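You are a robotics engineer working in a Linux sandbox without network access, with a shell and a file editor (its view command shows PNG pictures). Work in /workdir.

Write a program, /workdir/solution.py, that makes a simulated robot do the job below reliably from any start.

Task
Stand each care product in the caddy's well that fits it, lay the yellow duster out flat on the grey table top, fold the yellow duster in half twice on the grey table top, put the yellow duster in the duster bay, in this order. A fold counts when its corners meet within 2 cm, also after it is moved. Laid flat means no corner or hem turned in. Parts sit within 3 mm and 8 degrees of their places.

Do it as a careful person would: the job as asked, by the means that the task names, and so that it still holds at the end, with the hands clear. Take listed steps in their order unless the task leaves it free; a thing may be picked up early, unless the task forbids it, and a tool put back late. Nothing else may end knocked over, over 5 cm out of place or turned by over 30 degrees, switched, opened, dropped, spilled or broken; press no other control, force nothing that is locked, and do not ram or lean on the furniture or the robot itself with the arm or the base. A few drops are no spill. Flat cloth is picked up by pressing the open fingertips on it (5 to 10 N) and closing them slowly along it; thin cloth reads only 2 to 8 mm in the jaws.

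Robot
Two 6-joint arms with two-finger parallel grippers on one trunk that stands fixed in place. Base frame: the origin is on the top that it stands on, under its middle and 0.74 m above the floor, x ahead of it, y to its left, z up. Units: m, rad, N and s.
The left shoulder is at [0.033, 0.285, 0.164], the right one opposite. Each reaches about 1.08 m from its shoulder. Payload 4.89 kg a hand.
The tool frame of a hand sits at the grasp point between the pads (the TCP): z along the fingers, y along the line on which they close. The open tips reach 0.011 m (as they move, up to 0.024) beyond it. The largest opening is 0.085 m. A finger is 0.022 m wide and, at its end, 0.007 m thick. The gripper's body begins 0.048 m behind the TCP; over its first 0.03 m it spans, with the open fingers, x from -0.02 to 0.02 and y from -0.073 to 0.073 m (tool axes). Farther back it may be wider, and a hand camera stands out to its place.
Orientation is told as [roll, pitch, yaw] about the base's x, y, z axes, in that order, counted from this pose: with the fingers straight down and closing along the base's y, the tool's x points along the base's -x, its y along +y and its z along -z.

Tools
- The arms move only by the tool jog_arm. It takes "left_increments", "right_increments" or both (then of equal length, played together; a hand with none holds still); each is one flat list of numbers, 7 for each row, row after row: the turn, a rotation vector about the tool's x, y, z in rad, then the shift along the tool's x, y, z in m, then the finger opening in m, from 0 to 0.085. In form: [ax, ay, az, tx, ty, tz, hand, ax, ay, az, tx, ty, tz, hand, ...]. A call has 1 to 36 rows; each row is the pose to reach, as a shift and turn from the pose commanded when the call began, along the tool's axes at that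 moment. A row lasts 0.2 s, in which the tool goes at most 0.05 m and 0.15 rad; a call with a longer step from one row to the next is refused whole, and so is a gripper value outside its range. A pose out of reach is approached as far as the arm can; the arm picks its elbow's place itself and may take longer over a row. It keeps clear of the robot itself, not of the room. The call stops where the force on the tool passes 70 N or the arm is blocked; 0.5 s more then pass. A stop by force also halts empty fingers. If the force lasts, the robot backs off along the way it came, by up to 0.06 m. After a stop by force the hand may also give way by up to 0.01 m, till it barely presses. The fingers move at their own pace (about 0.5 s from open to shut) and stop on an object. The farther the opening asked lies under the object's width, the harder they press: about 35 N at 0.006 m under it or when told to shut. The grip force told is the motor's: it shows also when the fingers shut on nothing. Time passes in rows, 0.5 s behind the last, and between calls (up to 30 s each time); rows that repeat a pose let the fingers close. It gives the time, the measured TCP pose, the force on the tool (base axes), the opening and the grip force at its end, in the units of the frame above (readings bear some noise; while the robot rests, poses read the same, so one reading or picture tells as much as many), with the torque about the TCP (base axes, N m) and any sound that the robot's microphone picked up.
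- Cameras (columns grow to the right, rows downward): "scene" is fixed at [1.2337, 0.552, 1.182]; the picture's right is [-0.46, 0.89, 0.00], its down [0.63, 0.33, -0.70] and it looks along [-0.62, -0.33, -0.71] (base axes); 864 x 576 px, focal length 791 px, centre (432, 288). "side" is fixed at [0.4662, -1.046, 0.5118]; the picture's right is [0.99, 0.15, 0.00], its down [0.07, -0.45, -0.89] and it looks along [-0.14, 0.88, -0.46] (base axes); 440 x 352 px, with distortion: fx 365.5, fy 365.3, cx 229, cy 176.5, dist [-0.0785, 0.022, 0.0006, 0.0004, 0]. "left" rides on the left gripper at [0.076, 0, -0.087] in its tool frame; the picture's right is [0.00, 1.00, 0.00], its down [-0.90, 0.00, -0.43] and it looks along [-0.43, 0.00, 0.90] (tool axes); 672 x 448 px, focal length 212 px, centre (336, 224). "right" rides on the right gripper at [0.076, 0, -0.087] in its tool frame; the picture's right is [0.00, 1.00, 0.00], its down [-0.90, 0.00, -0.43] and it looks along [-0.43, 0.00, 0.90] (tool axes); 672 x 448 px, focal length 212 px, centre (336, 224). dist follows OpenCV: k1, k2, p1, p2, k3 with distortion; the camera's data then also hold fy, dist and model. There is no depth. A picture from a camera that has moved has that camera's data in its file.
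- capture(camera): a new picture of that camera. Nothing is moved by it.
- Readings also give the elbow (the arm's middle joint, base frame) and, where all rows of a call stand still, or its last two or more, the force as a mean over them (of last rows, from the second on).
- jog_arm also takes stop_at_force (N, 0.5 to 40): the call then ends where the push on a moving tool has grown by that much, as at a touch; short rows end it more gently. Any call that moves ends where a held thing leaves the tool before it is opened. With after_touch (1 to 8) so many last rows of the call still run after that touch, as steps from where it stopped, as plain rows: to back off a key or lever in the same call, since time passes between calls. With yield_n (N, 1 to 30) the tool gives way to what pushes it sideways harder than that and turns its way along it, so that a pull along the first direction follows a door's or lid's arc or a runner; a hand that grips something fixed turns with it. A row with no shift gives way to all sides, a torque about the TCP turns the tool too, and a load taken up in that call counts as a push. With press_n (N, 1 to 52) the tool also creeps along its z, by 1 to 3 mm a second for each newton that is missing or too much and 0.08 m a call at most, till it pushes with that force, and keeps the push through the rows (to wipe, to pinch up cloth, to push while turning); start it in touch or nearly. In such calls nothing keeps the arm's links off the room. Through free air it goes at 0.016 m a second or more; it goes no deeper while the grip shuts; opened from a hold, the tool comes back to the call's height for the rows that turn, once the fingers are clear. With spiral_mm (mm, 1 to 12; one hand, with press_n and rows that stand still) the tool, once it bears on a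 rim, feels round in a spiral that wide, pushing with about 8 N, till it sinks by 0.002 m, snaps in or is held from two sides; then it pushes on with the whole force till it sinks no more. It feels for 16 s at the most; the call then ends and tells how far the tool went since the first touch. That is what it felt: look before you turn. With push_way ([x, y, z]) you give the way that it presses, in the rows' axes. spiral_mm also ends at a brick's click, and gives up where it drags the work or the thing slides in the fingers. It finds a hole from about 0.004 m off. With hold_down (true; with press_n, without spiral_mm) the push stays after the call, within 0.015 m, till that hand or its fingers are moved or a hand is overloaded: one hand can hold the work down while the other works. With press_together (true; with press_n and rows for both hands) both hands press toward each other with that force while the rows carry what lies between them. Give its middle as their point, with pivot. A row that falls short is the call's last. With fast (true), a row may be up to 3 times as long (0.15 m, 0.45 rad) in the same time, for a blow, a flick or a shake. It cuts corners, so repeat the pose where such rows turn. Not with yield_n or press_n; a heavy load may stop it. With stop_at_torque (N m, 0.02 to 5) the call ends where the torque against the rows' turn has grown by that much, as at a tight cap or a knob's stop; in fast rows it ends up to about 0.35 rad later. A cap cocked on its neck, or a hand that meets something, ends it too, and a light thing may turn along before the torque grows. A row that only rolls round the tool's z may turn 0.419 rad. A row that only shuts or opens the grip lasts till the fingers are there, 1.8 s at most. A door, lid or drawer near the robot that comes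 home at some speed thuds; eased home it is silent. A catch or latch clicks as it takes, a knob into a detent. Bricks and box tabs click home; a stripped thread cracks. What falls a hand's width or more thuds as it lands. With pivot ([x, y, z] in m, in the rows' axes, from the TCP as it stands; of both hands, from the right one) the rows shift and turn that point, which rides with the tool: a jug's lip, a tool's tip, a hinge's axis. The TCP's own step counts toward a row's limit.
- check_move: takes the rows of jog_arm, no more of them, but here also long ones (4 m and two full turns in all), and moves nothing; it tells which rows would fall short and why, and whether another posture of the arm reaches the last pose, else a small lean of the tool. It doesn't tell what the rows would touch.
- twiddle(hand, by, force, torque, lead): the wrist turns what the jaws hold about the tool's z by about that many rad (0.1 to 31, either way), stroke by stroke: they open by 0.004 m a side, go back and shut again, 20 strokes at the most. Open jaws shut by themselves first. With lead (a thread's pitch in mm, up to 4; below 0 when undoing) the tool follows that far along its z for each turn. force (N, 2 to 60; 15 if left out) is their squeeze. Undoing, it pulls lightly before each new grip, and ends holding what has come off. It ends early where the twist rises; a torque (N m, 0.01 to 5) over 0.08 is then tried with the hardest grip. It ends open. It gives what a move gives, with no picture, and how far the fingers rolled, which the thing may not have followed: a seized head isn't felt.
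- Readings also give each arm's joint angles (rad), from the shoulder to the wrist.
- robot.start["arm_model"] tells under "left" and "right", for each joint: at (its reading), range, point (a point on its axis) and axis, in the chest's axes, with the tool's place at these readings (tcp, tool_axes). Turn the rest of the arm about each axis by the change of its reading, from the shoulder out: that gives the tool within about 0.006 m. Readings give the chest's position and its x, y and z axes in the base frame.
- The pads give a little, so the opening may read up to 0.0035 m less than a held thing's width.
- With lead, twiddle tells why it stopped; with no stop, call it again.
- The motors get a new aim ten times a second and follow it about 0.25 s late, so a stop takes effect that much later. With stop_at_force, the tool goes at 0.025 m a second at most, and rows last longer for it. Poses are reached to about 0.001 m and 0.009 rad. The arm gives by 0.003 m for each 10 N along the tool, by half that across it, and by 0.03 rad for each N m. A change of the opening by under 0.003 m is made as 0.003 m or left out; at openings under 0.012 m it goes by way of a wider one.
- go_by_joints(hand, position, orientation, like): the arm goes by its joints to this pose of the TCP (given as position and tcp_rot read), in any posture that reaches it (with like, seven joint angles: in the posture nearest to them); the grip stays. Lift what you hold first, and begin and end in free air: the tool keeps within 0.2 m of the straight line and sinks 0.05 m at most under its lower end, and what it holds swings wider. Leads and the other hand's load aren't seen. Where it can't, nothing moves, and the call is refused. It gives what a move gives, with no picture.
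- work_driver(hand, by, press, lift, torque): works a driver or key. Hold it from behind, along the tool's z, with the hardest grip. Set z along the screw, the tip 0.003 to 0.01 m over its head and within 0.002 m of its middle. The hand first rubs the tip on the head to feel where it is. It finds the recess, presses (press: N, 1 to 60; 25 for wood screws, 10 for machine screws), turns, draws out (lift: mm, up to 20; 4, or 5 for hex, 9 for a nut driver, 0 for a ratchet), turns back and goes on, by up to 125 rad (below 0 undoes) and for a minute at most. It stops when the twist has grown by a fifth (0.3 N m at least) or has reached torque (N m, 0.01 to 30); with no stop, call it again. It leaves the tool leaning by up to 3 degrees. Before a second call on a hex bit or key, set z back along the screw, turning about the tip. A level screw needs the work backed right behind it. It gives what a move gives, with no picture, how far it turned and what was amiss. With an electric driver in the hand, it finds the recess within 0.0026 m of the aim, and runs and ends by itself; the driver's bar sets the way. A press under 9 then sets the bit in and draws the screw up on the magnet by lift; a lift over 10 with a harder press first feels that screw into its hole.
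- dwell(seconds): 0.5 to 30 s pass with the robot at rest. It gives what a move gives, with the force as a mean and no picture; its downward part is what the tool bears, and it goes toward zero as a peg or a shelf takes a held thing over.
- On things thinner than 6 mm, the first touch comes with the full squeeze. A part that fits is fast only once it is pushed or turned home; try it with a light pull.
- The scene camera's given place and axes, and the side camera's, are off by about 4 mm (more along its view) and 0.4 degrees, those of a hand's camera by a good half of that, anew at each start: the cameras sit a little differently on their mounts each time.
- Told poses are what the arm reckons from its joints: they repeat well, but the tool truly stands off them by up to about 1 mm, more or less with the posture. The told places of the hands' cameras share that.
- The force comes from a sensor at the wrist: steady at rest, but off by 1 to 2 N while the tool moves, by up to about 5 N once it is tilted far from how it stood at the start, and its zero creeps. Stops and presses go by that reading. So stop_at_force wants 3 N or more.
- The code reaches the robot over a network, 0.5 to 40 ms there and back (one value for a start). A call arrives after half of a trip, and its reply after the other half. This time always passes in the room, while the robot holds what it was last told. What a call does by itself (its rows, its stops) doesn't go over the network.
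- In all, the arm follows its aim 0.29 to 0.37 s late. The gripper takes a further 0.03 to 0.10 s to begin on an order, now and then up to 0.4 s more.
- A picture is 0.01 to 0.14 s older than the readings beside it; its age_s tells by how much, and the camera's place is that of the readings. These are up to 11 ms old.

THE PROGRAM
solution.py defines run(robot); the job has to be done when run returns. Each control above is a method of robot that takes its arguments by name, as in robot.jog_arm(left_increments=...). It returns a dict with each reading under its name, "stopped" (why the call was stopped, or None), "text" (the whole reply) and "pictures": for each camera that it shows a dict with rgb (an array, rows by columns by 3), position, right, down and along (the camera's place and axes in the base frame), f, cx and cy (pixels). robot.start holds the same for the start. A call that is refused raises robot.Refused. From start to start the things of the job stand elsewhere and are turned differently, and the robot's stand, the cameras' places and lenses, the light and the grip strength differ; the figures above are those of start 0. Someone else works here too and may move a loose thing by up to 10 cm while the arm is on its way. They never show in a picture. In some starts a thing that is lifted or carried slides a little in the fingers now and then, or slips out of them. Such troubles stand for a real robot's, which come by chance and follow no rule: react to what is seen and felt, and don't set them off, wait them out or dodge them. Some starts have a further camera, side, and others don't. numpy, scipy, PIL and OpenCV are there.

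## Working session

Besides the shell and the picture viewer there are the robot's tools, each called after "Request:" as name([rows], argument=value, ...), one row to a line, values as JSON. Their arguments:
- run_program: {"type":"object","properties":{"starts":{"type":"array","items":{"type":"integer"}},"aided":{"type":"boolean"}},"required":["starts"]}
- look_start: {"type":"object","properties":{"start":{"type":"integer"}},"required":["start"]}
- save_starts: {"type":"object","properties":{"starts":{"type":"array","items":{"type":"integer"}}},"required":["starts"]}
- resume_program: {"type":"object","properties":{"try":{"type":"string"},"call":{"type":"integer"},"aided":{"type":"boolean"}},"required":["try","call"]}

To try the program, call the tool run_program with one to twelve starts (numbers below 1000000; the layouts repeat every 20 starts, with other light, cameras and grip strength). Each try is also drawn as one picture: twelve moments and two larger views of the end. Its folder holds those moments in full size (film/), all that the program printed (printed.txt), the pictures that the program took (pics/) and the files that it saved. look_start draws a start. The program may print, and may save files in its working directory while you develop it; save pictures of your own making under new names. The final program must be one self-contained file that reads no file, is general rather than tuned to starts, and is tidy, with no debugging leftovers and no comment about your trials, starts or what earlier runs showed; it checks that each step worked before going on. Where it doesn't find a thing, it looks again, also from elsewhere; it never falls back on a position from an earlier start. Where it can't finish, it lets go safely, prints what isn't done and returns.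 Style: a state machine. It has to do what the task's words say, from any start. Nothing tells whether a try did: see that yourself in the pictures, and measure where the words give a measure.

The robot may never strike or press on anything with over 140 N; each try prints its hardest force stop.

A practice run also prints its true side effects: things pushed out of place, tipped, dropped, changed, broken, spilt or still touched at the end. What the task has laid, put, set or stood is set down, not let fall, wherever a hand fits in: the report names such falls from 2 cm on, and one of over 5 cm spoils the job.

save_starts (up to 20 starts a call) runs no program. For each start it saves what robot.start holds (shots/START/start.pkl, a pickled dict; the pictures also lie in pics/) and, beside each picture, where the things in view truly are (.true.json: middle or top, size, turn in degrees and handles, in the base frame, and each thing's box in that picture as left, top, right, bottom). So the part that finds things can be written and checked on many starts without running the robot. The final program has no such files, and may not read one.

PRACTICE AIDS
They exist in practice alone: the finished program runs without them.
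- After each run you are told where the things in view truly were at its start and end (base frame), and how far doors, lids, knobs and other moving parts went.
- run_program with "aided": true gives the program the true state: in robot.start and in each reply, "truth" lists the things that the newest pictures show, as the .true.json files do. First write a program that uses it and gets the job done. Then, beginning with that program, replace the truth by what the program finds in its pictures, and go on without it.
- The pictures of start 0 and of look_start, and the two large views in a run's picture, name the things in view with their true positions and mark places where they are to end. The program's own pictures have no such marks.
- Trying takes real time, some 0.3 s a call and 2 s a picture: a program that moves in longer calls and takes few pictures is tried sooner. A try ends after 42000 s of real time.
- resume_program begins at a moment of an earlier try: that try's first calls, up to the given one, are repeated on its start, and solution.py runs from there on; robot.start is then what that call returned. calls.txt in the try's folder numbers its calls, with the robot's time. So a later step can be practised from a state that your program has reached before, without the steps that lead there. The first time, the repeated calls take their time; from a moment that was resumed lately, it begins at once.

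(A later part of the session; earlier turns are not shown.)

```bash
cd /workdir; wc -l src/*; cat build.sh; cat src/80_duster.py
```

```text
    68 src/00_head.py
   154 src/10_arms.py
   238 src/20_things.py
   195 src/30_motion.py
   102 src/40_pictures.py
   128 src/42_fit.py
   120 src/43_products.py
   149 src/44_outline.py
   121 src/50_plan.py
   228 src/55_pinch.py
   148 src/60_scene.py
   310 src/70_stock.py
   349 src/80_duster.py
    77 src/90_job.py
  2387 total
#!/bin/bash
cat src/[0-9]*.py "$@" > solution.py; python3 -m py_compile solution.py
# ---------------------------------------------------------------- the steps for the duster

CLOTH_IN_JAWS = 0.0011
WIDE_SWEEP, STROKE_FORCE, TOP_LAYER_FORCE = 0.06, 6.0, 5.0
VIEW_DISTANCES = (0.48, 0.40, 0.32)
# For each fold: the ways that it may face and how far the hands bow as they lay it down, each with its cost.
FOLD_WAYS = ((((1, 0), 0.6, 0.0), ((0, 1), 0.6, 1.0), ((-1, 0), 0.6, 1.5), ((1, 0), 0.3, 1.0), ((0, 1), 0.3, 2.0)),
             (((0, 1), 0.9, 0.0), ((1, 0), 0.9, 0.0), ((0, 1), 0.6, 1.5), ((1, 0), 0.6, 2.0)))


def corner_likeness(corner):
    return min(corner.lengths.min(), 0.06) + 0.2 * min(corner.lengths.max(), 0.12) - 0.15 * abs(corner.angle - math.pi / 2)


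def hem_flaws(outline, a, b, heading):
    """How little the line from one corner to another looks like a whole hem with the cloth on its left.

    Corners that trailed behind when the cloth was laid towards `heading` are the likeliest true ones.
    """
    span, aside = norm(b.place - a.place), (outline.points - a.place) @ across(unit(b.place - a.place))
    if not 0.18 < span < 0.40 or aside.max() < -aside.min():
        return np.inf
    ahead = outline.points @ heading
    less, more = sorted((ahead.max() - corner.place @ heading) / max(np.ptp(ahead), 0.01) for corner in (a, b))
    return (max(span - SIDE - 0.01, 0) / 0.005 + max(SIDE - span, 0) / 0.1 - aside.min() / 0.07
            + 0.85 * sum(abs(corner.angle - math.pi / 2) for corner in (a, b)) - 2 * more - 0.65 * less)


class DusterSteps:
    """The states that lay the duster flat, fold it and stow it."""

    def __init__(self, hands, scene):
        self.hands, self.scene, self.map = hands, scene, TableMap()
        self.outline = self.expected = self.plan = None
        self.heading, self.crease = np.zeros(2), None
        self.folds, self.doubted, self.stowed = 0, False, False
        self.moves = []

    @property
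    def space(self):
        return Workspace(self.scene.table, self.scene.caddy)

    @property
    def pinch(self):
        """The first pinch of the plan in hand."""
        return next(iter(self.plan.values()))[0]

    def find(self):
        """Look down on the duster until all of it is in view."""
        scene = self.scene
        places = [self.space.middle if self.expected is None else self.expected]
        places += [np.array(point) for point in ((0.36, -0.2), (0.36, 0.15), (0.40, 0.42), (0.36, -0.45))]
        distance, best = VIEW_DISTANCES[self.folds], None
        for _ in range(6):
            place = places.pop(0)
            picture = scene.look_at(at_height(np.maximum(place, (0.3, -0.45)), 0.0), distance)
            outline, distance = self.map.outline(picture, scene.caddy), VIEW_DISTANCES[0]
            if outline and outline.cut < 0.01 and norm(outline.middle - place) < 0.1:
                return outline
            if outline and best is None:
                places.insert(0, outline.middle)
            elif outline or not places:
                return outline or best
            best = outline or best
        return best

    def inspect(self):
        """See how the duster lies, and choose what to do with it next."""
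        self.hands.choose_parking(self.scene.things())
        outline = self.outline = self.find()
        if outline is None:
            raise Trouble("the duster was not found")
        self.expected, doubted, self.doubted = outline.middle, self.doubted, False
        if self.folds and (doubted or not self.folded_well(outline)):
            print("The fold is not true, so the duster is opened again.")
            self.folds, self.moves = 0, []
            return State.HANG
        if self.folds == 2:
            self.stowed = self.in_bay(outline)
            return State.FINISH if self.stowed else State.STOW
        if self.folds == 1 or (not doubted and self.lies_flat(outline)):
            return State.FOLD
        return self.next_to_unfold(outline)

    def lies_flat(self, outline):
        return (self.moves[-1:] == [State.SMOOTH] and outline.sides.min() > SIDE - 0.001 and outline.dent < 0.01
                and outline.area > 1.015 * SIDE ** 2 and self.scene.caddy.footprint(outline.points).min() > 0.005)

    def folded_well(self, outline):
        """Whether the outline is that of a half or a quarter whose corners meet."""
        wanted = SIDE / 2 * np.array([1, 1, 2, 2] if self.folds == 1 else [1, 1, 1, 1])
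        off = np.sort(outline.sides) - wanted
        return -0.025 < off.min() and off.max() < 0.018 and outline.dent < 0.016

    def in_bay(self, outline):
        caddy = self.scene.caddy
        local = (at_height(outline.points, 0.0) - caddy.origin) @ caddy.axes
        return bool((np.abs(local[:, :2] - BAY_MIDDLE) < np.add(BAY_HALF, 0.003)).all())

    def next_to_unfold(self, outline):
        """Hang the duster by a corner, open it by both ends, then spread and smooth it until that leads no further."""
        share = outline.area / SIDE ** 2
        since = list(itertools.takewhile(lambda state: state is not State.HANG, reversed(self.moves)))
        if self.moves and not since and np.ptp(outline.points @ self.heading) > 0.3:
            return State.OPEN_OUT
        if share > 0.86 and self.heading.any() and State.SPREAD in since[:2]:
            return State.SMOOTH
        patience = 0 if share < 0.3 else 2 if share < 0.6 else 4 if share < 0.85 else 8
        flaws = min((flaws for flaws, _, _ in self.hems()), default=np.inf)
        fit = flaws < (2.0 if self.heading.any() and since else 0.5)
        return State.SPREAD if fit and since.count(State.SPREAD) < patience else State.HANG

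    def hems(self):
        """The pairs of corners that may be the ends of a hem, as (flaws, first, second), the likeliest first."""
        pairs = [(hem_flaws(self.outline, a, b, self.heading), a, b)
                 for a, b in itertools.permutations(self.outline.corners, 2)]
        return sorted((pair for pair in pairs if np.isfinite(pair[0])), key=lambda pair: pair[0])

    def hang(self):
        """Lift the duster by one corner and lay it out lengthwise, which brings out the opposite corner."""
        corners = sorted(self.outline.corners, key=lambda corner: -corner_likeness(corner))
        pinches = [Pinch.of_hem(corner.place, corner.inward, WIDE_SWEEP) for corner in corners]
        pinches += [Pinch.of_hem(point, self.outline.inward(point), WIDE_SWEEP) for point in self.outline.points[::60]]
        if self.outline.area < 0.3 * SIDE ** 2:
            pinches = [replace(pinch, force=TOP_LAYER_FORCE) for pinch in pinches]
        tries = self.moves.count(State.HANG)
        skipped = int(tries > 2 and tries % 2 == 1)
        return self.unfold(State.HANG, [(cost + 3 * rank, ways) for rank, pinch in enumerate(pinches[skipped:])
                                        for cost, ways in self.space.hangs(pinch)])

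    def open_out(self):
        """Lift the drawn-out duster by both its ends and lay it out sideways, which brings out a third corner."""
        outline = self.outline
        first = outline.points[np.argmax(outline.points @ self.heading)]
        second = outline.points[np.argmax(norm(outline.points - first))]
        axis, options = unit(second - first), []
        for twists in itertools.product((0.0, -0.45, 0.45), (0.0, -0.45, 0.45)):
            pinches = [Pinch.of_hem(point, turned(unit(outline.inward(point) + way * axis), twist), WIDE_SWEEP)
                       for point, way, twist in zip((first, second), (1, -1), twists)]
            ways = self.space.spreads(pinches, (across(axis), -across(axis)), math.sqrt(2) * SIDE, slack=True)
            options += [(cost + 4 * np.abs(twists).sum(), led) for cost, led in ways]
        return self.unfold(State.OPEN_OUT, options)

    def corner_pinch(self, corner, along, body):
        """Pinch square to the hem beside a corner, or straight into the corner if there is no cloth for that."""
        line = corner.place + INSET * along + np.arange(-0.01, 0.04, 0.001)[:, None] * body
        pinch = Pinch.of_hem(line[np.argmax(self.outline.distance(line) < 0)], body)
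        if corner.angle < 1.2 or self.outline.distance(np.linspace(line[-1], pinch.place, 3)).max() > -0.008:
            return Pinch.of_hem(corner.place, self.outline.inward(corner.place))
        return pinch

    def spread(self):
        """Lift the duster by both ends of a hem and lay it out."""
        options, rumpled = [], self.outline.area < 0.9 * SIDE ** 2
        for flaws, a, b in self.hems()[:4]:
            along = unit(b.place - a.place)
            body = across(along)
            pinches = [self.corner_pinch(a, along, body), self.corner_pinch(b, -along, body)]
            slack = rumpled or norm(b.place - a.place) < SIDE - 0.01
            ways = self.space.spreads(pinches, [body], SIDE + 0.06 * rumpled, slack)
            options += [(cost + 3 * flaws, led) for cost, led in ways]
        return self.unfold(State.SPREAD, options)

    def unfold(self, move, options):
        self.moves.append(move)
        self.carry(options)
        self.heading = unit(self.pinch.way[-1, :2] - self.pinch.way[-2, :2])
        self.expected = self.release_hem() - 0.11 * self.heading
        return State.INSPECT

    def smooth(self):
        """Press on both ends of a hem and draw it outward: first the hem that was held, then the opposite one."""
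        outline, wanted = self.outline, self.heading * (-1 if self.moves[-1] is State.SMOOTH else 1)
        self.moves.append(State.SMOOTH)
        ends, body = outline.side_towards(wanted)
        inner = ends + 0.01 * np.outer((1, -1), unit(ends[1] - ends[0]))
        lines = inner[:, None] + np.arange(-0.02, 0.1, 0.001)[:, None] * body
        points = np.array([line[np.argmax(outline.distance(line) < -0.003)] + 0.001 * body for line in lines])
        lacking = SIDE + 0.007 - np.ptp(outline.frame @ body) + ((points - ends) @ body).max()
        apart = np.clip(outline.distance(ends) * 1.5, 0.008, 0.03)
        self.approach(list(self.space.smoothings(points, -body, np.clip(1.5 * lacking + 0.02, 0.03, 0.07), apart)))
        self.hands.go({hand: moved(poses[1], 0.003 * UP) for hand, (_, poses) in self.plan.items()})
        shares = np.clip(np.arange(-2, 7) / 6, 0, 1)[:, None]
        self.press({hand: self.hands.aim[hand] + shares * (poses[3] - poses[2])
                    for hand, (_, poses) in self.plan.items()})
        self.expected = self.withdraw() + SIDE / 2 * body
        return State.INSPECT

    def fold(self):
        """Lift the duster by its middle line, so that the corners hang together, and lay it down double."""
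        frame, options = self.outline.frame, []
        middles = (frame + np.roll(frame, -1, 0)) / 2
        for side, (heading, bow, extra) in itertools.product(range(2), FOLD_WAYS[self.folds]):
            if self.outline.sides[side] > 0.75 * SIDE:
                ways = self.space.folds(middles[side::2], np.array(heading, float), bow)
                options += [(cost + extra, pinches) for cost, pinches in ways]
        self.carry(options)
        self.crease = self.pinch.outward
        self.expected = self.release_fold() - 0.05 * self.crease
        self.folds += 1
        return State.INSPECT

    def stow(self):
        """Draw the duster into the bay by the middle of its second fold."""
        ends, inward = self.outline.side_towards(self.crease)
        self.carry(list(self.space.stows(ends.mean(0), inward)))
        self.crease = self.scene.caddy.axes[:2, 1]
        self.expected = self.release_fold() - 0.03 * self.crease
        return State.INSPECT

    def approach(self, options):
        """Bring the hands over the duster for the best of these options, and see that it still lies there."""
        hands, things = self.hands, self.scene.things()
        plan = best_plan(hands, options, things)
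        if not plan:
            self.doubted = True
            raise Trouble("the duster cannot be reached")
        hands.arrange({hand: poses[0] for hand, (_, poses) in plan.items()}, things,
                      {hand: pinch.opening for hand, (pinch, _) in plan.items()})
        hand, (pinch, _) = next(iter(plan.items()))
        if self.changed(self.scene.see(hand), pinch.place) > 0.2:
            raise Trouble("the duster has been moved")
        self.plan = plan

    def carry(self, options):
        """Pinch up the duster and take it along the way of the best of these options."""
        self.approach(options)
        hands, plan, self.doubted = self.hands, self.plan, True
        self.sweep()
        if not all(map(self.holds, plan)):
            raise Trouble("the duster was not pinched")
        hands.go({hand: poses[3:LIFTED] for hand, (_, poses) in plan.items()}, 0.04)
        if not all(map(self.holds, plan)):
            raise Trouble("the duster has slipped")
        self.lay(self.draw_taut())
        self.doubted = False

    def draw_taut(self):
        """Part the hands as far as planned or until the cloth is taut; gives what each lacks of the plan."""
        hands, plan = self.hands, self.plan
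        lacking = {hand: np.zeros(3) for hand in plan}
        if len(plan) == 2:
            now, then = (plan["left"][1][index, :3] - plan["right"][1][index, :3] for index in (LIFTED - 1, LIFTED))
            half = np.array([1, -1])[:, None] * (then - now) / 2
            goals = {hand: moved(hands.aim[hand], shift) for hand, shift in zip(HANDS, half)}
            if norm(then - now) > 0.002 and hands.move(goals, 0.003, stop_at_force=4):
                lacking = {hand: (goals[hand] - hands.aim[hand])[:3] + 0.003 * unit(shift)
                           for hand, shift in zip(HANDS, half)}
        return lacking

    def lay(self, lacking):
        self.hands.go({hand: moved(poses[LIFTED:], -lacking[hand]) for hand, (_, poses) in self.plan.items()}, 0.028)
        if not all(map(self.holds, self.plan)):
            raise Trouble("the duster has slipped")

    def changed(self, picture, place):
        """The share of the table around a place where the cloth no longer lies as its outline says."""
        points = place + spread_out(*2 * [np.arange(-0.09, 0.091, 0.01)])[:, :2]
        yellow, seen = self.map.yellow(picture, self.scene.caddy, points)
        outside = self.outline.distance(points)
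        clear = seen & (np.abs(outside) > 0.008)
        return (yellow != (outside < 0))[clear].sum() / max(clear.sum(), 1)

    def holds(self, hand):
        return self.hands.width(hand) > CLOTH_IN_JAWS

    def press(self, rows, openings=None, force=None):
        """Play rows with the fingertips pressing down, if both hands can push that way, else along the fingers."""
        ways = np.array([-UP @ tool_axes(poses[0]) for poses in rows.values()])
        options = {"push_way": ways[0].tolist()} if ways[0, 2] < 0.999 and np.ptp(ways, axis=0).max() < 0.05 else {}
        stopped = self.hands.play(rows, openings, press_n=force or self.pinch.force, **options)
        if stopped:
            raise Trouble(stopped)

    def sweep(self):
        """Press the open fingertips on the cloth and close them slowly along it."""
        rows, openings = {}, {}
        for hand, (pinch, poses) in self.plan.items():
            rows[hand], openings[hand] = pinch.sweep(poses[1, 3])
        self.hands.go({hand: rows[hand][0] for hand in rows})
        self.press(rows, openings)
        if self.pinch.rest:
            self.clamp_ridge(rows, openings)

    def clamp_ridge(self, rows, openings):
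        """See that the lower layer has risen with the upper one, else sweep again; then shut just above the cloth."""
        hands = self.hands
        hand = min(self.plan, key=lambda hand: self.plan[hand][0].place @ self.crease)
        for force in (1.5 * DOUBLE_FORCE, 2 * DOUBLE_FORCE):
            if self.notch(self.scene.see(hand), self.plan[hand][0]) > 0.004:
                break
            self.press({hand: poses[::-1] for hand, poses in rows.items()},
                       {hand: widths[::-1] for hand, widths in openings.items()})
            self.press(rows, openings, force)
        hands.play({hand: [moved(hands.aim[hand], z=hands.pose(hand)[2] + 0.0025)] for hand in rows})
        hands.grip(dict.fromkeys(rows, 0.0))

    def notch(self, picture, pinch):
        """How far the bare table shows under the hem in front of a pinch."""
        along, out = np.arange(-0.036, 0.037, 0.002), np.arange(0.008, 0.045, 0.001)
        outward = across(pinch.inward) * -np.sign(across(pinch.inward) @ self.crease)
        points = pinch.place + along[:, None, None] * pinch.inward + out[:, None] * outward
        yellow = yellowness(sampled(picture.colour, picture.project(at_height(points, 0.002)))) > 0.33
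        reach = np.where(yellow, out, out[0]).max(1)
        return min(reach[along < -0.015].max(), reach[along > 0.015].max()) - reach[np.abs(along) < 0.012].min()

    def release_hem(self):
        """Tuck the held hem's flap forward, and stroke the gathered cloth out flat as the fingers open."""
        hands, outward = self.hands, {hand: pinch.outward for hand, (pinch, _) in self.plan.items()}
        hands.go({hand: moved(hands.aim[hand], (*-0.016 * outward[hand], -0.013)) for hand in outward}, 0.01)
        shares, common = np.array([0, 0, 0.25, 0.5, 0.75, 1]), np.mean(list(outward.values()), 0)
        self.press({hand: [moved(hands.aim[hand], share * (0.016 * way + 0.006 * common)) for share in shares]
                    for hand, way in outward.items()}, force=STROKE_FORCE)
        rows, openings = {}, {}
        for hand, way in outward.items():
            openings[hand] = np.clip(np.arange(-1, 11) / 8, 0, 1) * (self.plan[hand][0].opening + 0.002)
            rows[hand] = [moved(hands.aim[hand], (*opening / 2 * way, tip_length(opening) - TIP))
                          for opening in openings[hand]]
        self.press(rows, openings, STROKE_FORCE)
        return self.withdraw()

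    def release_fold(self):
        hands = self.hands
        openings = (0.01, 0.015, 0.02, 0.02)
        hands.play({hand: [hands.aim[hand]] * len(openings) for hand in self.plan}, dict.fromkeys(self.plan, openings))
        return self.withdraw()

    def withdraw(self):
        """Draw the open hands back along their fingers; gives the point between them."""
        hands, aims = self.hands, {hand: self.hands.aim[hand] for hand in self.plan}
        self.plan = None
        hands.go({hand: backed(aim, 0.08) for hand, aim in aims.items()}, 0.03)
        return np.mean(list(aims.values()), 0)[:2]

    def recover(self):
        """After trouble: set down cloth that is still held, let go and rise."""
        hands = self.hands
        if self.plan:
            held = [hand for hand in self.plan if self.holds(hand) and hands.aim[hand][2] > TIP + 0.02]
            if held:
                clear = min(self.scene.caddy.footprint(hands.aim[hand]) for hand in held) > 0.06
                hands.move({hand: moved(hands.aim[hand], z=TIP + 0.01 + (0.0 if clear else WALL_TOP)) for hand in held})
            hands.grip({hand: pinch.opening for hand, (pinch, _) in self.plan.items()})
            self.heading = np.zeros(2)
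        self.plan = None
        hands.rise(0.14)
        return State.INSPECT
```

```bash
cd /workdir; cat src/90_job.py; cat src/55_pinch.py
```

```text
# ---------------------------------------------------------------- the job


class State(Enum):
    SURVEY = auto()
    SEARCH = auto()
    CHOOSE = auto()
    PICK = auto()
    CARRY = auto()
    INSERT = auto()
    SET_DOWN = auto()
    CHECK_WELLS = auto()
    RECOVER_PRODUCT = auto()
    INSPECT = auto()
    HANG = auto()
    OPEN_OUT = auto()
    SPREAD = auto()
    SMOOTH = auto()
    FOLD = auto()
    STOW = auto()
    RECOVER_DUSTER = auto()
    FINISH = auto()


class Job:
    """Runs the states; each one checks its own step and names the next."""

    VISITS = {State.SURVEY: 3, State.INSPECT: 70, State.RECOVER_PRODUCT: 25, State.RECOVER_DUSTER: 20}

    def __init__(self, robot):
        self.hands = Hands(robot)
        self.scene = Scene(self.hands)
        products = self.products = ProductSteps(self.hands, self.scene)
        duster = self.duster = DusterSteps(self.hands, self.scene)
        self.product_steps = {
            State.SURVEY: products.survey, State.SEARCH: products.search, State.CHOOSE: products.choose,
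            State.PICK: products.pick, State.CARRY: products.carry, State.INSERT: products.insert,
            State.SET_DOWN: products.set_down, State.CHECK_WELLS: products.check_wells,
            State.RECOVER_PRODUCT: products.recover}
        self.duster_steps = {
            State.INSPECT: duster.inspect, State.HANG: duster.hang, State.OPEN_OUT: duster.open_out,
            State.SPREAD: duster.spread, State.SMOOTH: duster.smooth, State.FOLD: duster.fold,
            State.STOW: duster.stow, State.RECOVER_DUSTER: duster.recover}

    def step(self, state):
        try:
            return {**self.product_steps, **self.duster_steps}[state]()
        except Trouble as trouble:
            print(f"{state.name.lower()}: {trouble}")
            return State.RECOVER_PRODUCT if state in self.product_steps else State.RECOVER_DUSTER

    def run(self):
        state, visits = State.SURVEY, Counter()
        while state is not State.FINISH and visits[state] < self.VISITS.get(state, 80):
            visits[state] += 1
            state = self.step(state)
        self.finish()

    def finish(self):
        """Leave the hands empty and clear, and say what is not done."""
        hands, scene = self.hands, self.scene
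        try:
            if self.products.grip:
                self.products.release_crooked(self.products.transfer.hand)
                hands.load = dict.fromkeys(HANDS)
            self.duster.recover()
            hands.arrange({}, scene.things())
        except Trouble as trouble:
            print(f"finish: {trouble}")
        undone = [f"the {kind.name} is not in its well" for kind in KINDS if kind not in scene.seated]
        if not self.duster.stowed:
            undone.append("the duster is not " + ("in its bay" if self.duster.folds == 2 else "folded and in its bay"))
        print("Not done: " + "; ".join(undone) if undone else "Done.")


def run(robot):
    Job(robot).run()
# ---------------------------------------------------------------- planning how to carry cloth

PINCH_FORCE, HOVER, TIP = 7.0, 0.07, tip_length(0.0)
SWEEP, FLAP, INSET = 0.05, 0.012, 0.017
DOUBLE_SWEEP, DOUBLE_GATHER, DOUBLE_FORCE, DOUBLE_INSET = 0.05, 0.034, 12.0, 0.023
STOW_DEPTH, STOW_FORCE, FOLDED_THICKNESS = 0.024, 10.0, 0.005
SMOOTH_FORCE, CLOTH_MARGIN, LINK_MARGIN = 5.0, 0.026, 0.02
SKIM, LANDED, HEM_LANDED = 0.11, 0.004, 0.016
WIDEST_HOLD, LIFTED = 0.315, 6


@dataclass
class Pinch:
    """Two fingers sweep cloth up along the line `inward` and meet at `place`.

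    At a hem the inner finger stands still, elsewhere both move. The hand leans to the left
    of that line by `lean`, the outer finger starts lower than the inner one by `step`, and
    the fingers leave the table with the opening `rest` still to close.
    The way lists the fingertips' stations as (x, y, z, turn, bow): the turn counts from the
    pinch, and the bow tilts the hand away from the cloth.
    """
    place: np.ndarray
    inward: np.ndarray
    opening: float = SWEEP
    at_hem: bool = True
    lean: float = 0.0
    step: float = 0.0
    force: float = PINCH_FORCE
    rest: float = 0.0
    way: np.ndarray = None

    @classmethod
    def of_hem(cls, point, inward, opening=SWEEP):
        return cls(point + (opening + FLAP) * inward, inward, opening)

    @property
    def outward(self):
        """The direction away from the cloth at the end of the way."""
        return -turned(self.inward, self.way[-1, 3])

    def posed(self, stations, yaw, tips=TIP):
        side = np.sign(math.sin(yaw - bearing(self.inward)))
        poses = make_pose(stations[:, :3], yaw + stations[:, 3], side * self.lean, -side * stations[:, 4])
        poses[:, 2] += 0.011 * abs(math.sin(self.lean)) + 0.007 * np.abs(np.sin(stations[:, 4]))
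        poses[:, :3] -= tips * tool_axes(poses)[..., 2]
        return poses

    def poses(self, arm, flipped):
        """The hand's poses: above the cloth, on it, closed, and along the way."""
        first = self.place - self.at_hem * self.inward * self.opening / 2
        stations = np.vstack([[*first, HOVER, 0, 0], [*first, 0, 0, 0], [*self.place, 0, 0, 0], self.way])
        poses = self.posed(stations, bearing(self.inward) + (math.pi if flipped else -math.pi) / 2)
        poses[:, 3] += arm.unwound(poses[0])[3] - poses[0, 3]
        return poses

    def sweep(self, yaw):
        """The rows and openings that close the fingers with both tips down."""
        steps = max(8, round(self.opening / 0.008))
        openings = np.interp(np.arange(-1, steps + 2), (0, steps), (self.opening, self.rest))
        bows = np.arcsin(np.minimum(self.step / np.maximum(openings, 0.001), 0.3))
        places = self.place - self.at_hem * self.inward * (openings / 2 * np.cos(bows))[:, None]
        stations = np.column_stack([places, 0.003 + openings / 2 * np.sin(bows), np.zeros_like(bows), bows])
        return self.posed(stations, yaw, np.array([[tip_length(opening)] for opening in openings])), openings


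def turned(v, angle):
    return v * math.cos(angle) + across(v) * math.sin(angle)


def middle_of(pinches):
    return np.mean([pinch.place for pinch in pinches], 0)


def with_way(pinches, stations, stretch=0.0):
    """The pinches, led as a pair whose middle passes these stations; the stretch is told for each or for all."""
    led = []
    for pinch in pinches:
        offset = pinch.place - middle_of(pinches)
        way = [[*(turned(offset + unit(offset) * more / 2, turn) + (x, y)), z, turn, bow]
               for (x, y, z, turn, bow), more in zip(stations, np.broadcast_to(stretch, len(stations)))]
        led.append(replace(pinch, way=np.array(way)))
    return led


def laying_way(pinches, turn, heading, end, length, run, bow=0.0):
    """Stations that lift cloth of this length clear, let its lower hem skim the table, and lay it out."""
    middle, start, top = middle_of(pinches), end - run * heading, length + 0.04
    return [[*middle, min(0.09, length - 0.03), 0, 0],
            [*(middle + start) / 2, max(0.5 * top + 0.09, min(top, 0.2)), turn / 2, 0],
            [*start, top, turn, 0],
            [*start + 0.01 * heading, length + 0.015, turn, 0],
            [*start + SKIM * heading, length - 0.025, turn, 0],
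            [*end, HEM_LANDED if pinches[0].at_hem else LANDED + 0.013 * max(bow - 0.6, 0), turn, bow]]


def trailing_way(start, outward, heading, end, height, floor):
    """Stations that draw cloth along a curve, so low that most of it lies on what it passes over."""
    reach = norm(end - start)
    guides = np.array([start, start + 0.3 * reach * outward, end - 0.8 * reach * heading, end])
    share = np.linspace(0, 1, 13)[:, None]
    curve = sum(math.comb(3, k) * share ** k * (1 - share) ** (3 - k) * guide for k, guide in enumerate(guides))
    turns = np.unwrap(bearing(np.vstack([outward, curve[2:] - curve[:-2], heading])))
    heights = np.minimum(height, floor + LANDED + 0.8 * norm(curve - end))
    heights[:3] = 0.02, 0.04, height
    return np.column_stack([curve, heights, turns - turns[0], np.zeros(len(curve))])


def ways_to_pinch(hands, hand, pinch, things):
    """The (cost, gap, arm's balls, pinch, poses) that carry out a pinch with a hand; it leans only where it must."""
    arm, found = hands.arm[hand], []
    for extra, flipped in itertools.product((0.0,) if pinch.lean else (0.0, -0.35, 0.35), (False, True)):
        if extra and any(way[3].lean == pinch.lean for way in found):
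            break
        leaning = replace(pinch, lean=pinch.lean + extra)
        poses = leaning.poses(arm, flipped)
        stroked = moved(poses[-1], 0.035 * (pinch.at_hem and not pinch.step) * pinch.outward)
        body = arm.body(np.linspace(poses, [*poses[1:], stroked], 3, axis=1)[:, 1:], pinch.opening)
        gap = min(own_gap(body).min() - CLOTH_MARGIN, room_gap(joined(body["fingers"], body["palm"]), things).min(),
                  room_gap(joined(body["wrist"], body["forearm"]), things).min() - LINK_MARGIN)
        if gap > 0 and hands.reachable(hand, poses).all():
            cost = 0.2 * np.abs(poses[:, 3]).mean() + norm(poses[:, :2] - arm.foot[:2]).mean() + 3 * abs(extra)
            found.append((cost, gap, whole(body), leaning, poses))
    return found


def plan_pinches(hands, pinches, things):
    """The (cost, {hand: (pinch, poses)}) that carries out these pinches best, or None."""
    plans = []
    for chosen in itertools.permutations(HANDS, len(pinches)):
        sides = np.diff([pinch.way[-1, 1] for pinch in pinches]) * (1 if chosen[0] == "right" else -1)
        if (sides < -0.1).any():
            continue
        for ways in itertools.product(*(ways_to_pinch(hands, *pair, things) for pair in zip(chosen, pinches))):
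            costs, gaps, balls, led, poses = zip(*ways)
            idle = OTHER[chosen[0]]
            other = balls[1] if len(ways) > 1 else whole(hands.body(idle, hands.parked[idle]))
            gap = min(*gaps, ball_gap(balls[0], other).min() - ARMS_MARGIN)
            if gap > 0:
                plans.append((sum(costs) + 100 * max(0.006 - gap, 0), dict(zip(chosen, zip(led, poses)))))
    return min(plans, key=lambda plan: plan[0], default=None)


def best_plan(hands, options, things):
    """The best plan for one of these (cost, pinches), or None."""
    best_cost, best = np.inf, None
    for cost, pinches in sorted(options, key=lambda option: option[0]):
        if cost + 0.45 * len(pinches) + 0.5 > best_cost:
            break
        plan = plan_pinches(hands, pinches, things)
        if plan and cost + plan[0] < best_cost:
            best_cost, best = cost + plan[0], plan[1]
    return best


class Workspace:
    """The free part of the table beside the caddy, and the ways to lay the duster there."""

    def __init__(self, table, caddy):
        self.caddy, self.front = caddy, table[1, 0]
        self.left = min(caddy.to_base((x, -BLOCK_HALF[1], 0))[1] for x in (-0.06, 0.27))
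        self.middle = np.array([self.front - 0.225, min(0.0, self.left - 0.22)])

    def hangs(self, pinch):
        """Ways to lift the duster by one point and lay it out lengthwise."""
        heading = np.array([0.0, -1.0])
        turn = np.clip(wrap(bearing(heading) - bearing(-pinch.inward)), -1.6, 1.6)
        for x, y, share in itertools.product((0.0, 0.04), (0.0, 0.05), (1.0, 0.5, 0.0)):
            end = np.array([max(self.middle[0] + 0.02, 0.38) + x, max(self.left - 0.61 - y, -0.46)])
            way = laying_way([pinch], share * turn, heading, end, 0.40, 0.50)
            yield 5 * (x + y) + 1 - share, with_way([pinch], way)

    def spreads(self, pinches, bodies, width, slack):
        """Ways to lift the duster by two points and lay it out; it lies towards one of `bodies` from them.

        If it may be slack between them, the hands are free to part once it hangs.
        """
        length, shifts, runs = SIDE - SWEEP - FLAP, (0, -0.04, 0.03, -0.09, -0.14), (0.36, 0.33, 0.29)
        parting = max(WIDEST_HOLD - norm(pinches[1].place - pinches[0].place), 0.0) * slack
        middle = np.minimum(self.middle, (1.0, self.left - 0.06 - width / 2))
        for y, run, sign, body in itertools.product(shifts, runs, (-1, 1), bodies):
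            heading = np.array([sign, 0.0])
            turn = wrap(bearing(heading) - bearing(-body))
            if abs(turn) < 2.1:
                way = laying_way(pinches, turn, heading, middle + (0, y) + (length - SIDE / 2) * heading, length, run)
                stretch = np.repeat([0.003, max(parting, 0.003)], 3)
                yield 8 * abs(y) + 15 * (0.36 - run) + 0.5 * abs(turn), with_way(pinches, way, stretch)

    def smoothings(self, points, outward, pull, apart):
        """Ways to press shut fingers on two points of a hem and draw them outward, and each aside by its `apart`."""
        along = unit(points[1] - points[0])
        for share, inward in itertools.product((1.0, 0.6), (-outward, along)):
            ends = points + share * (pull * outward + np.outer(apart * (-1, 1), along))
            if ends[:, 0].max() < self.front - 0.01:
                yield 5 * (1 - share) + abs(inward @ along), [
                    Pinch(point, inward, 0.0, False, force=SMOOTH_FORCE, way=np.array([[*end, 0, 0, 0]]))
                    for point, end in zip(points, ends)]

    def folds(self, ends, heading, bow):
        """Ways to lift the duster by both ends of its middle line and lay it down double.

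        Two layers take a firmer pinch and a low ridge that both share, and the hands lean apart to have room.
        """
        line, double = unit(ends[1] - ends[0]), norm(ends[1] - ends[0]) < 0.75 * SIDE
        inset, leans, length = (DOUBLE_INSET, (0.3, 0.45), 0.13) if double else (INSET, (0.0,), (SIDE - SWEEP) / 2)
        firm = {"opening": DOUBLE_SWEEP, "rest": DOUBLE_SWEEP - DOUBLE_GATHER, "force": DOUBLE_FORCE} if double else {}
        shifts = ((0, 0), (0, -0.05), (0.04, 0), (0, -0.1), (0.04, -0.05), (-0.03, 0), (0, 0.04), (0.07, -0.1))
        for lean, sign, shift in itertools.product(leans, (-1, 1), shifts):
            inward = sign * across(line)
            pinches = [Pinch(end + way * inset * line, inward, at_hem=False, lean=way * sign * lean, **firm)
                       for end, way in zip(ends, (1, -1))]
            turn = wrap(bearing(heading) - bearing(-inward))
            end = self.middle + shift + (length - SIDE / 4) * heading
            end[1] = min(end[1], self.left - 0.06 + 0.24 * min(heading[1], 0))
            if abs(turn) < 2.1:
                way = laying_way(pinches, turn, heading, end, length, 0.24, bow)
                yield 8 * norm(np.array(shift)) + 15 * lean + 0.5 * abs(turn), with_way(pinches, way, 0.002 * (not double))

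    def stows(self, point, inward):
        """Ways to draw the folded duster into the bay by the middle of a fold, which one finger pushes up."""
        pinch = Pinch(point + STOW_DEPTH * inward, inward, STOW_DEPTH + 0.008, step=FOLDED_THICKNESS, force=STOW_FORCE)
        heading = self.caddy.axes[:2, 1]
        end = self.caddy.to_base((*BAY_MIDDLE, 0))[:2] + (SIDE / 4 - 0.006) * heading
        way = trailing_way(pinch.place, -inward, heading, end, WALL_TOP + 0.025, BAY_FLOOR + 0.003)
        for bow in (0.3, 0.15, 0.0):
            way[-2:, 4] = 0.5 * bow, bow
            yield 10 * (0.3 - bow), with_way([pinch], way)
```

```bash
cd /workdir; cat exp/dev.py; echo ------; cat exp/d62.py; echo ------; cat exp/res.py; echo ------; cat exp/x18.py; echo -----; cat exp/queue.txt; cat exp/out.sh; cat exp/ed.py
```

```text
# ======== development wrapper
import pickle, os, re, traceback
LOGF=open('log.txt','a'); TRUTH={}; D=dict(n=0,state='start',tag='',t=0.0,calls=0)
START=int((re.findall(r'start(\d+)',os.getcwd()) or [0])[-1])
def fmt(x):
    if isinstance(x,(np.ndarray,float,np.floating)): return str(np.round(x,4).tolist())
    if isinstance(x,Product): return '%s@%s y%.2f t%.2f'%(x.kind.name,fmt(x.origin),x.yaw,x.tilt)
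    if isinstance(x,Kind): return x.name
    if isinstance(x,(list,tuple)): return '['+', '.join(map(fmt,x))+']'
    return str(x)
def log(*a): LOGF.write('[%.1f c%d] '%(D['t'],D['calls'])+' '.join(map(fmt,a))+'\n'); LOGF.flush()
def print(*a): log('PRINT',*a); __import__('builtins').print(*a)
NAMES={'beeswax tin':'beeswax tin','paint pot':'touch-up paint pot','filler stick':'wax filler stick','scratch pen':'scratch pen','glue bottle':'glue bottle','oil bottle':'oak oil bottle','wax brush':'wax brush'}
_call=Hands.call
def call(H,name,**a):
    r=_call(H,name,**a); D['t']=H.reading['time']; D['calls']+=1
    for t in r.get('truth') or []: TRUTH[t['name']]=t
    if name=='capture':
        cam=a['camera']; p=dict(r['pictures'][cam]); D['n']+=1; tag=(D['state']+('_'+D['tag'] if D['tag'] else '')).replace(' ','_')
        arms=joined(*(whole(H.arm[h].body(H.pose(h),min(max(H.width(h),0),OPEN))) for h in HANDS))
        p.update(cam=cam,tag=tag,truth=dict(TRUTH),poses={h:H.pose(h) for h in HANDS},widths={h:H.width(h) for h in HANDS},time=D['t'],arms=arms,mount=JOB.scene.mounts.get(cam),marks=None)
        p['png']=cv2.imencode('.png',p.pop('rgb')[:,:,::-1])[1]
        pickle.dump(p,open('cap_%03d_%s.pkl'%(D['n'],tag),'wb')); log('  cap',D['n'],cam,tag)
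    elif name=='jog_arm':
        hs=[h for h in HANDS if h+'_increments' in a]; o={k:v for k,v in a.items() if 'increments' not in k}
        log('  jog',len(a[hs[0]+'_increments'])//7,o or '',r['stopped'] or '',*[x for h in hs for x in (h[0],H.pose(h),'w',float(H.width(h)),'F',np.round(H.reading[h+'_wrist_force'],1))])
    return r
Hands.call=call
def snap(cam,tag):
    D['tag']=tag; JOB.hands.call('capture',camera=cam); D['tag']=''
def traced_fn(owner,name,show):
    f=getattr(owner,name) if owner else globals()[name]
    def g(*a,**k):
        t=time.process_time(); r=f(*a,**k); s=show(r,*a)
        if s is not None: log(' ',name,'%.1fs'%(time.process_time()-t),*s)
        return r
    setattr(owner,name,g) if owner else globals().__setitem__(name,g)
def truth_of(kind):
    t=TRUTH.get(NAMES[kind.name]); return t and (t['centre'],t['foot_top_z'],t['tilt'])
traced_fn(Scene,'note',lambda r,s,p:(p,'true',truth_of(p.kind)))
traced_fn(Scene,'forget',lambda r,s,k:None)
traced_fn(Scene,'find',lambda r,s,*a:(a[1:],'missing',s.missing))
traced_fn(Scene,'refit_caddy',lambda r,s,*a:(r,s.caddy.origin,s.caddy.yaw))
traced_fn(None,'calibrate',lambda r,*a:(r[0].origin,r[1]*1000,r[2]))
traced_fn(None,'find_table',lambda r,*a:(r,))
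traced_fn(None,'fit_held',lambda r,*a:(r[0],r[1],'true',truth_of(r[1].kind)))
traced_fn(None,'plan_transfer',lambda r,*a:(a[1].kind,r and (r.cost,r.hand,r.lean,r.pick,r.place)))
traced_fn(ProductSteps,'locate',lambda r,s,p,*a:(p,'->',r))
traced_fn(Scene,'review',lambda r,s,*a:('missing',s.missing) if s.missing else None)
traced_fn(None,'best_plan',lambda r,*a:(r and [(h,p.place,p.inward,p.lean,q[2],q[-1]) for h,(p,q) in r.items()],))
traced_fn(DusterSteps,'changed',lambda r,*a:(float(r),))
traced_fn(DusterSteps,'draw_taut',lambda r,s:(list(r.values()),) if len(r)>1 else None)
traced_fn(DusterSteps,'lies_flat',lambda r,*a:(r,))
def show_outline(o,*a):
    d=TRUTH.get('yellow duster',{})
    if not o: return (None,)
    c=np.array(d.get('own_corners',np.zeros((4,3))))
    return ('area %.3f cut %.2f'%(o.area/SIDE**2,o.cut),'sides',(o.sides*1000).round(),'dent',round(o.dent*1000),'corners',[(k.place.round(3),round(math.degrees(k.angle))) for k in o.corners],'TRUE',d.get('lies_open'),d.get('top_z'),c,'pairs',(np.sort(norm(c[:,None]-c)[np.triu_indices(4,1)])*1000).round())
traced_fn(DusterSteps,'find',show_outline)
traced_fn(DusterSteps,'next_to_unfold',lambda r,s,*a:(r.name,[float(h[0]) for h in s.hems()[:3]]))
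_fw=DusterSteps.folded_well
def folded_well(s,o):
    r=_fw(s,o); c=np.array(TRUTH['yellow duster']['own_corners']); d=np.sort(norm(c[:,None]-c)[np.triu_indices(4,1)]); gap=d[1] if s.folds==1 else d[-1]
    log('FOLDED?',s.folds,r,'gap',round(gap*1000),(c-c.mean(0))*1000); return gap<.03
if os.path.exists('/workdir/exp/TRUST_TRUTH'): DusterSteps.folded_well=folded_well
_step=Job.step
def step(job,state):
    D['state']=state.name.lower(); log('STATE',state.name)
    try: return _step(job,state)
    except Exception:
        log('CRASH',traceback.format_exc()); D['crashes']=D.get('crashes',0)+1
        if D['crashes']>3: return State.FINISH
        return State.RECOVER_PRODUCT if state in job.product_steps else State.RECOVER_DUSTER
Job.step=step
def corners(): return np.array(TRUTH['yellow duster']['own_corners'])
def report(s,tag,c0=None):
    c=corners(); d=np.sort(norm(c[:,None]-c)[np.triu_indices(4,1)])
    log('RESULT',D['state'],s.folds,tag,'w',[round(s.hands.width(h)*1000,1) for h in s.plan or ()],'gap',round(1000*(d[1] if s.folds==0 else d[-1])),((c-(c.mean(0)*[1,1,0] if c0 is None else c0))*1000).round().astype(int).tolist())
_lay=DusterSteps.lay; _sweep=DusterSteps.sweep
def sweep(s):
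    c0=corners(); _sweep(s)
    if D['state'] in ('fold','stow') and s.folds:
        for h in s.plan: snap(h,'pinched')
        report(s,'pinched',c0)
def lay(s,lacking):
    if D['state'] in ('fold','stow'): snap('scene','hanging'); report(s,'hanging')
    _lay(s,lacking)
    if D['state'] in ('fold','stow'):
        for h in s.plan: snap(h,'laid')
        report(s,'laid')
DusterSteps.lay=lay; DusterSteps.sweep=sweep
def run(robot):
    global JOB
    for t in robot.start.get('truth') or []: TRUTH[t['name']]=t
    JOB=Job(robot); JOB.run(); D['state']='end'; snap('scene','')
------

# ======== cycles with close views
CAP=1120
def view(tag,target,out,away,high,pitch):
    H=JOB.hands; things=JOB.scene.things(); out=np.array(out,float); best=[]
    for hand in HANDS:
        pose=make_pose([0,0,0],bearing(-out),pitch); pose[:3]=at_height(np.array(target)+away*out,high)-tool_axes(pose)@CAMERA; pose=H.arm[hand].unwound(pose)
        b=H.arm[hand].body(pose,OPEN); g=H.gap(hand,pose[None],OPEN,things,H.parked[OTHER[hand]])[0]
        if g>0.004 and bottom(b['fingers'])>.025: best.append((norm(pose[:3]-H.aim[hand][:3])+.1*abs(pose[3]-H.aim[hand][3]),hand,pose))
    log('view',tag,len(best))
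    for _,hand,pose in sorted(best,key=lambda b:b[0]):
        try:
            H.arrange({hand:moved(pose,z=max(pose[2],.12))},things); H.go({hand:pose}); D['tag']=tag; JOB.scene.see(hand); D['tag']=''; return True
        except Trouble as t: log('view trouble',t); H.rise(.14)
        finally: D['tag']=''
def views(s):
    c=corners().mean(0)[:2]; o=s.outline; u=-o.side_towards(s.crease)[1]; n=across(u)*np.sign((c-o.middle)@across(u)); bay=s.in_bay(o); H=JOB.hands
    k=corners(); order=np.argsort(k[:,2]); a=k[order,:2]@u; b=k[order,:2]@n
    log('STACK','bay' if bay else 'table','order',order,'along',((a-a[1:3].mean())*1000).round(),'side',((b-b.mean())*1000).round(),'z',(k[order,2]*1000).round(),'gap',round(1000*norm(k[:,None]-k).max()),'sides',(o.sides*1000).round(),'dent',round(o.dent*1000),'u',u,'n',n,'len',round(1000*np.ptp(o.points@u)),'wid',round(1000*np.ptp(o.points@n)))
    if bay:
        any(view('top',c,w,.0,.155,0.) for w in (n,-u,u,-n))
        view('oblique',c,unit(n-u),.07,.11,-.45)
    else:
        any(view('top',c,w,.0,.14,0.) for w in (n,-u,u,-n))
        view('hem',c+.012*u,n,.06,.038,-1.0); H.rise(.12)
        view('tail',c-.012*n,-u,.06,.038,-1.0) or view('diag',c,unit(n-u),.06,.038,-1.0)
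    H.rise(.14)
def folded_well(s,o):
    r=_fw(s,o); c=corners(); d=np.sort(norm(c[:,None]-c)[np.triu_indices(4,1)]); gap=d[1] if s.folds==1 else d[-1]
    log('FOLDED?',s.folds,r,'gap',round(gap*1000),(c-c.mean(0))*1000)
    if s.folds==2 and gap<.06: views(s)
    return gap<(.022 if s.folds==1 else .03)
DusterSteps.folded_well=folded_well
if START%2: STOW_DEPTH,STOW_FORCE=.030,8.
_step2=Job.step
def step(job,state):
    new=_step2(job,state); s=job.duster
    if new is State.FINISH and s.stowed and D['t']<CAP-260:
        log('CYCLE'); s.folds,s.moves,s.stowed=0,[],False; return State.HANG
    if new in (State.HANG,State.OPEN_OUT) and D['t']>CAP-150 or new in (State.SPREAD,State.SMOOTH) and D['t']>CAP-80 or D['t']>CAP: return State.FINISH
    return new
Job.step=step
------
# resume harness: SRC names the run that tells caddy, table and mounts
import glob
class Wrapped:
    def __init__(s,robot):
        s.r=robot; s.Refused=robot.Refused; s.start=dict(robot.start)
        o=pickle.load(open('/workdir/shots/%d/start.pkl'%(START%20),'rb'))
        for key in o:
            if key not in s.start: s.start[key]=o[key]
    def __getattr__(s,n): return getattr(s.r,n)
def restore(robot,src,folds=0,crease=None,expected=None):
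    global JOB
    JOB=Job(Wrapped(robot)); sc=JOB.scene; L=open('/workdir/runs/%s/log.txt'%src).read().splitlines()
    t=[l for l in L if ' find_table ' in l][-1]; sc.table=np.array(eval(t[t.index('[['):]))
    t=[l for l in L if 'refit_caddy' in l][-1].split('s ',1)[1].split(' ',1)[1]; sc.caddy=Caddy(np.array(eval(t[:t.index(']')+1])),float(t.split()[-1]))
    for f in sorted(glob.glob('/workdir/runs/%s/cap_*.pkl'%src))[20:60]:
        c=pickle.load(open(f,'rb'))
        if c['cam'] in HANDS: sc.mounts[c['cam']]=c['mount']
    sc.seated=list(KINDS); d=JOB.duster; d.folds=folds; d.crease=None if crease is None else np.array(crease,float); d.expected=expected
    D['t']=JOB.hands.reading['time']; log('RESTORED',sc.caddy.origin,sc.caddy.yaw,sc.table,sc.mounts)
    return JOB
def go_on(state,until=99):
    for _ in range(until):
        if state is State.FINISH: break
        state=JOB.step(state)
    return state
def side(tag):
    for cam in ('scene','side'):
        try: snap(cam,tag)
        except Trouble: D['tag']=''
def variant():
    q=open('/workdir/exp/queue.txt').read().split('\n'); open('/workdir/exp/queue.txt','w').write('\n'.join(q[1:])); log('VARIANT',q[0]); return eval('dict(%s)'%q[0])
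------
def both(tag):
    for h in JOB.duster.plan: snap(h,tag)
def stack(s,tag):
    k=corners(); c=k.mean(0)[:2]; o=s.outline; u=-o.side_towards(s.crease)[1]; n=across(u)*np.sign((c-o.middle)@across(u))
    order=np.argsort(k[:,2]); a=k[order,:2]@u; b=k[order,:2]@n
    log('RESULT STACK',tag,'order',order,'along',((a-a[1:3].mean())*1000).round(),'side',((b-b.mean())*1000).round(),'z',(k[order,2]*1000).round(),'gap',round(1000*norm(k[:,None]-k).max()),'sides',(o.sides*1000).round(),'dent',round(o.dent*1000))
def run(robot):
    global V
    V=variant(); globals().update({k:v for k,v in V.items() if k.isupper()}); DusterSteps.raise_ridge=lambda s:None
    globals()['FOLD_WAYS']=(0,(((1,0),V.get('bow',.9),0),)); globals()['FOUR_LAYERS']=0
    restore(robot,'016_start4',1,(1,0),np.array([.365,0.])); s=JOB.duster
    st=JOB.step(State.INSPECT)
    if V.get('off'):
        s.outline.frame=s.outline.frame+np.array(V['off'])
    st=JOB.step(st); st=JOB.step(st); log('RESULT calls',D['calls']); stack(s,'table')
def sweep(s):
    H=s.hands; c0=corners(); rows,ops={},{}
    if not V.get('to'): return sweep0(s)
    for h,(p,poses) in s.plan.items():
        op=p.opening+(V['to']-p.opening)*np.clip(np.arange(-1,9)/7,0,1)
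        st=np.tile([*p.place,.003,0,0],(len(op),1)); rows[h]=p.posed(st,poses[1,3],np.array([[tip_length(o)] for o in op])); ops[h]=op
    H.go({h:rows[h][0] for h in rows}); s.press(rows,ops); both('swept'); report(s,'swept',c0)
    H.play({h:[moved(H.aim[h],z=H.pose(h)[2]+V['up'])]*6 for h in rows},{h:[V['to'],V['to'],V['to']/2,0,0,0] for h in rows})
    both('pinched'); report(s,'pinched',c0)
sweep0=DusterSteps.sweep; DusterSteps.sweep=sweep
-----
for r in "$@"; do echo == $r; grep -h -E "VARIANT|RESULT|FOLDED|trouble|CRASH|PRINT" runs/${r}_start*/log.txt | cut -c1-220; ls runs/${r}_start* | grep cap_ | tr '\n' ' ' | sed 's/cap_//g;s/.pkl//g'; echo; done; python3 exp/t_stow.py "$@"; date
def sub(p,pairs):
    s=open(p).read()
    for a,b in pairs:
        assert s.count(a)==1,(p,a,s.count(a))
        s=s.replace(a,b)
    open(p,'w').write(s)
def between(p,a,b,new):
    s=open(p).read(); i=s.index(a); j=s.index(b,i); open(p,'w').write(s[:i]+new+s[j:])
```

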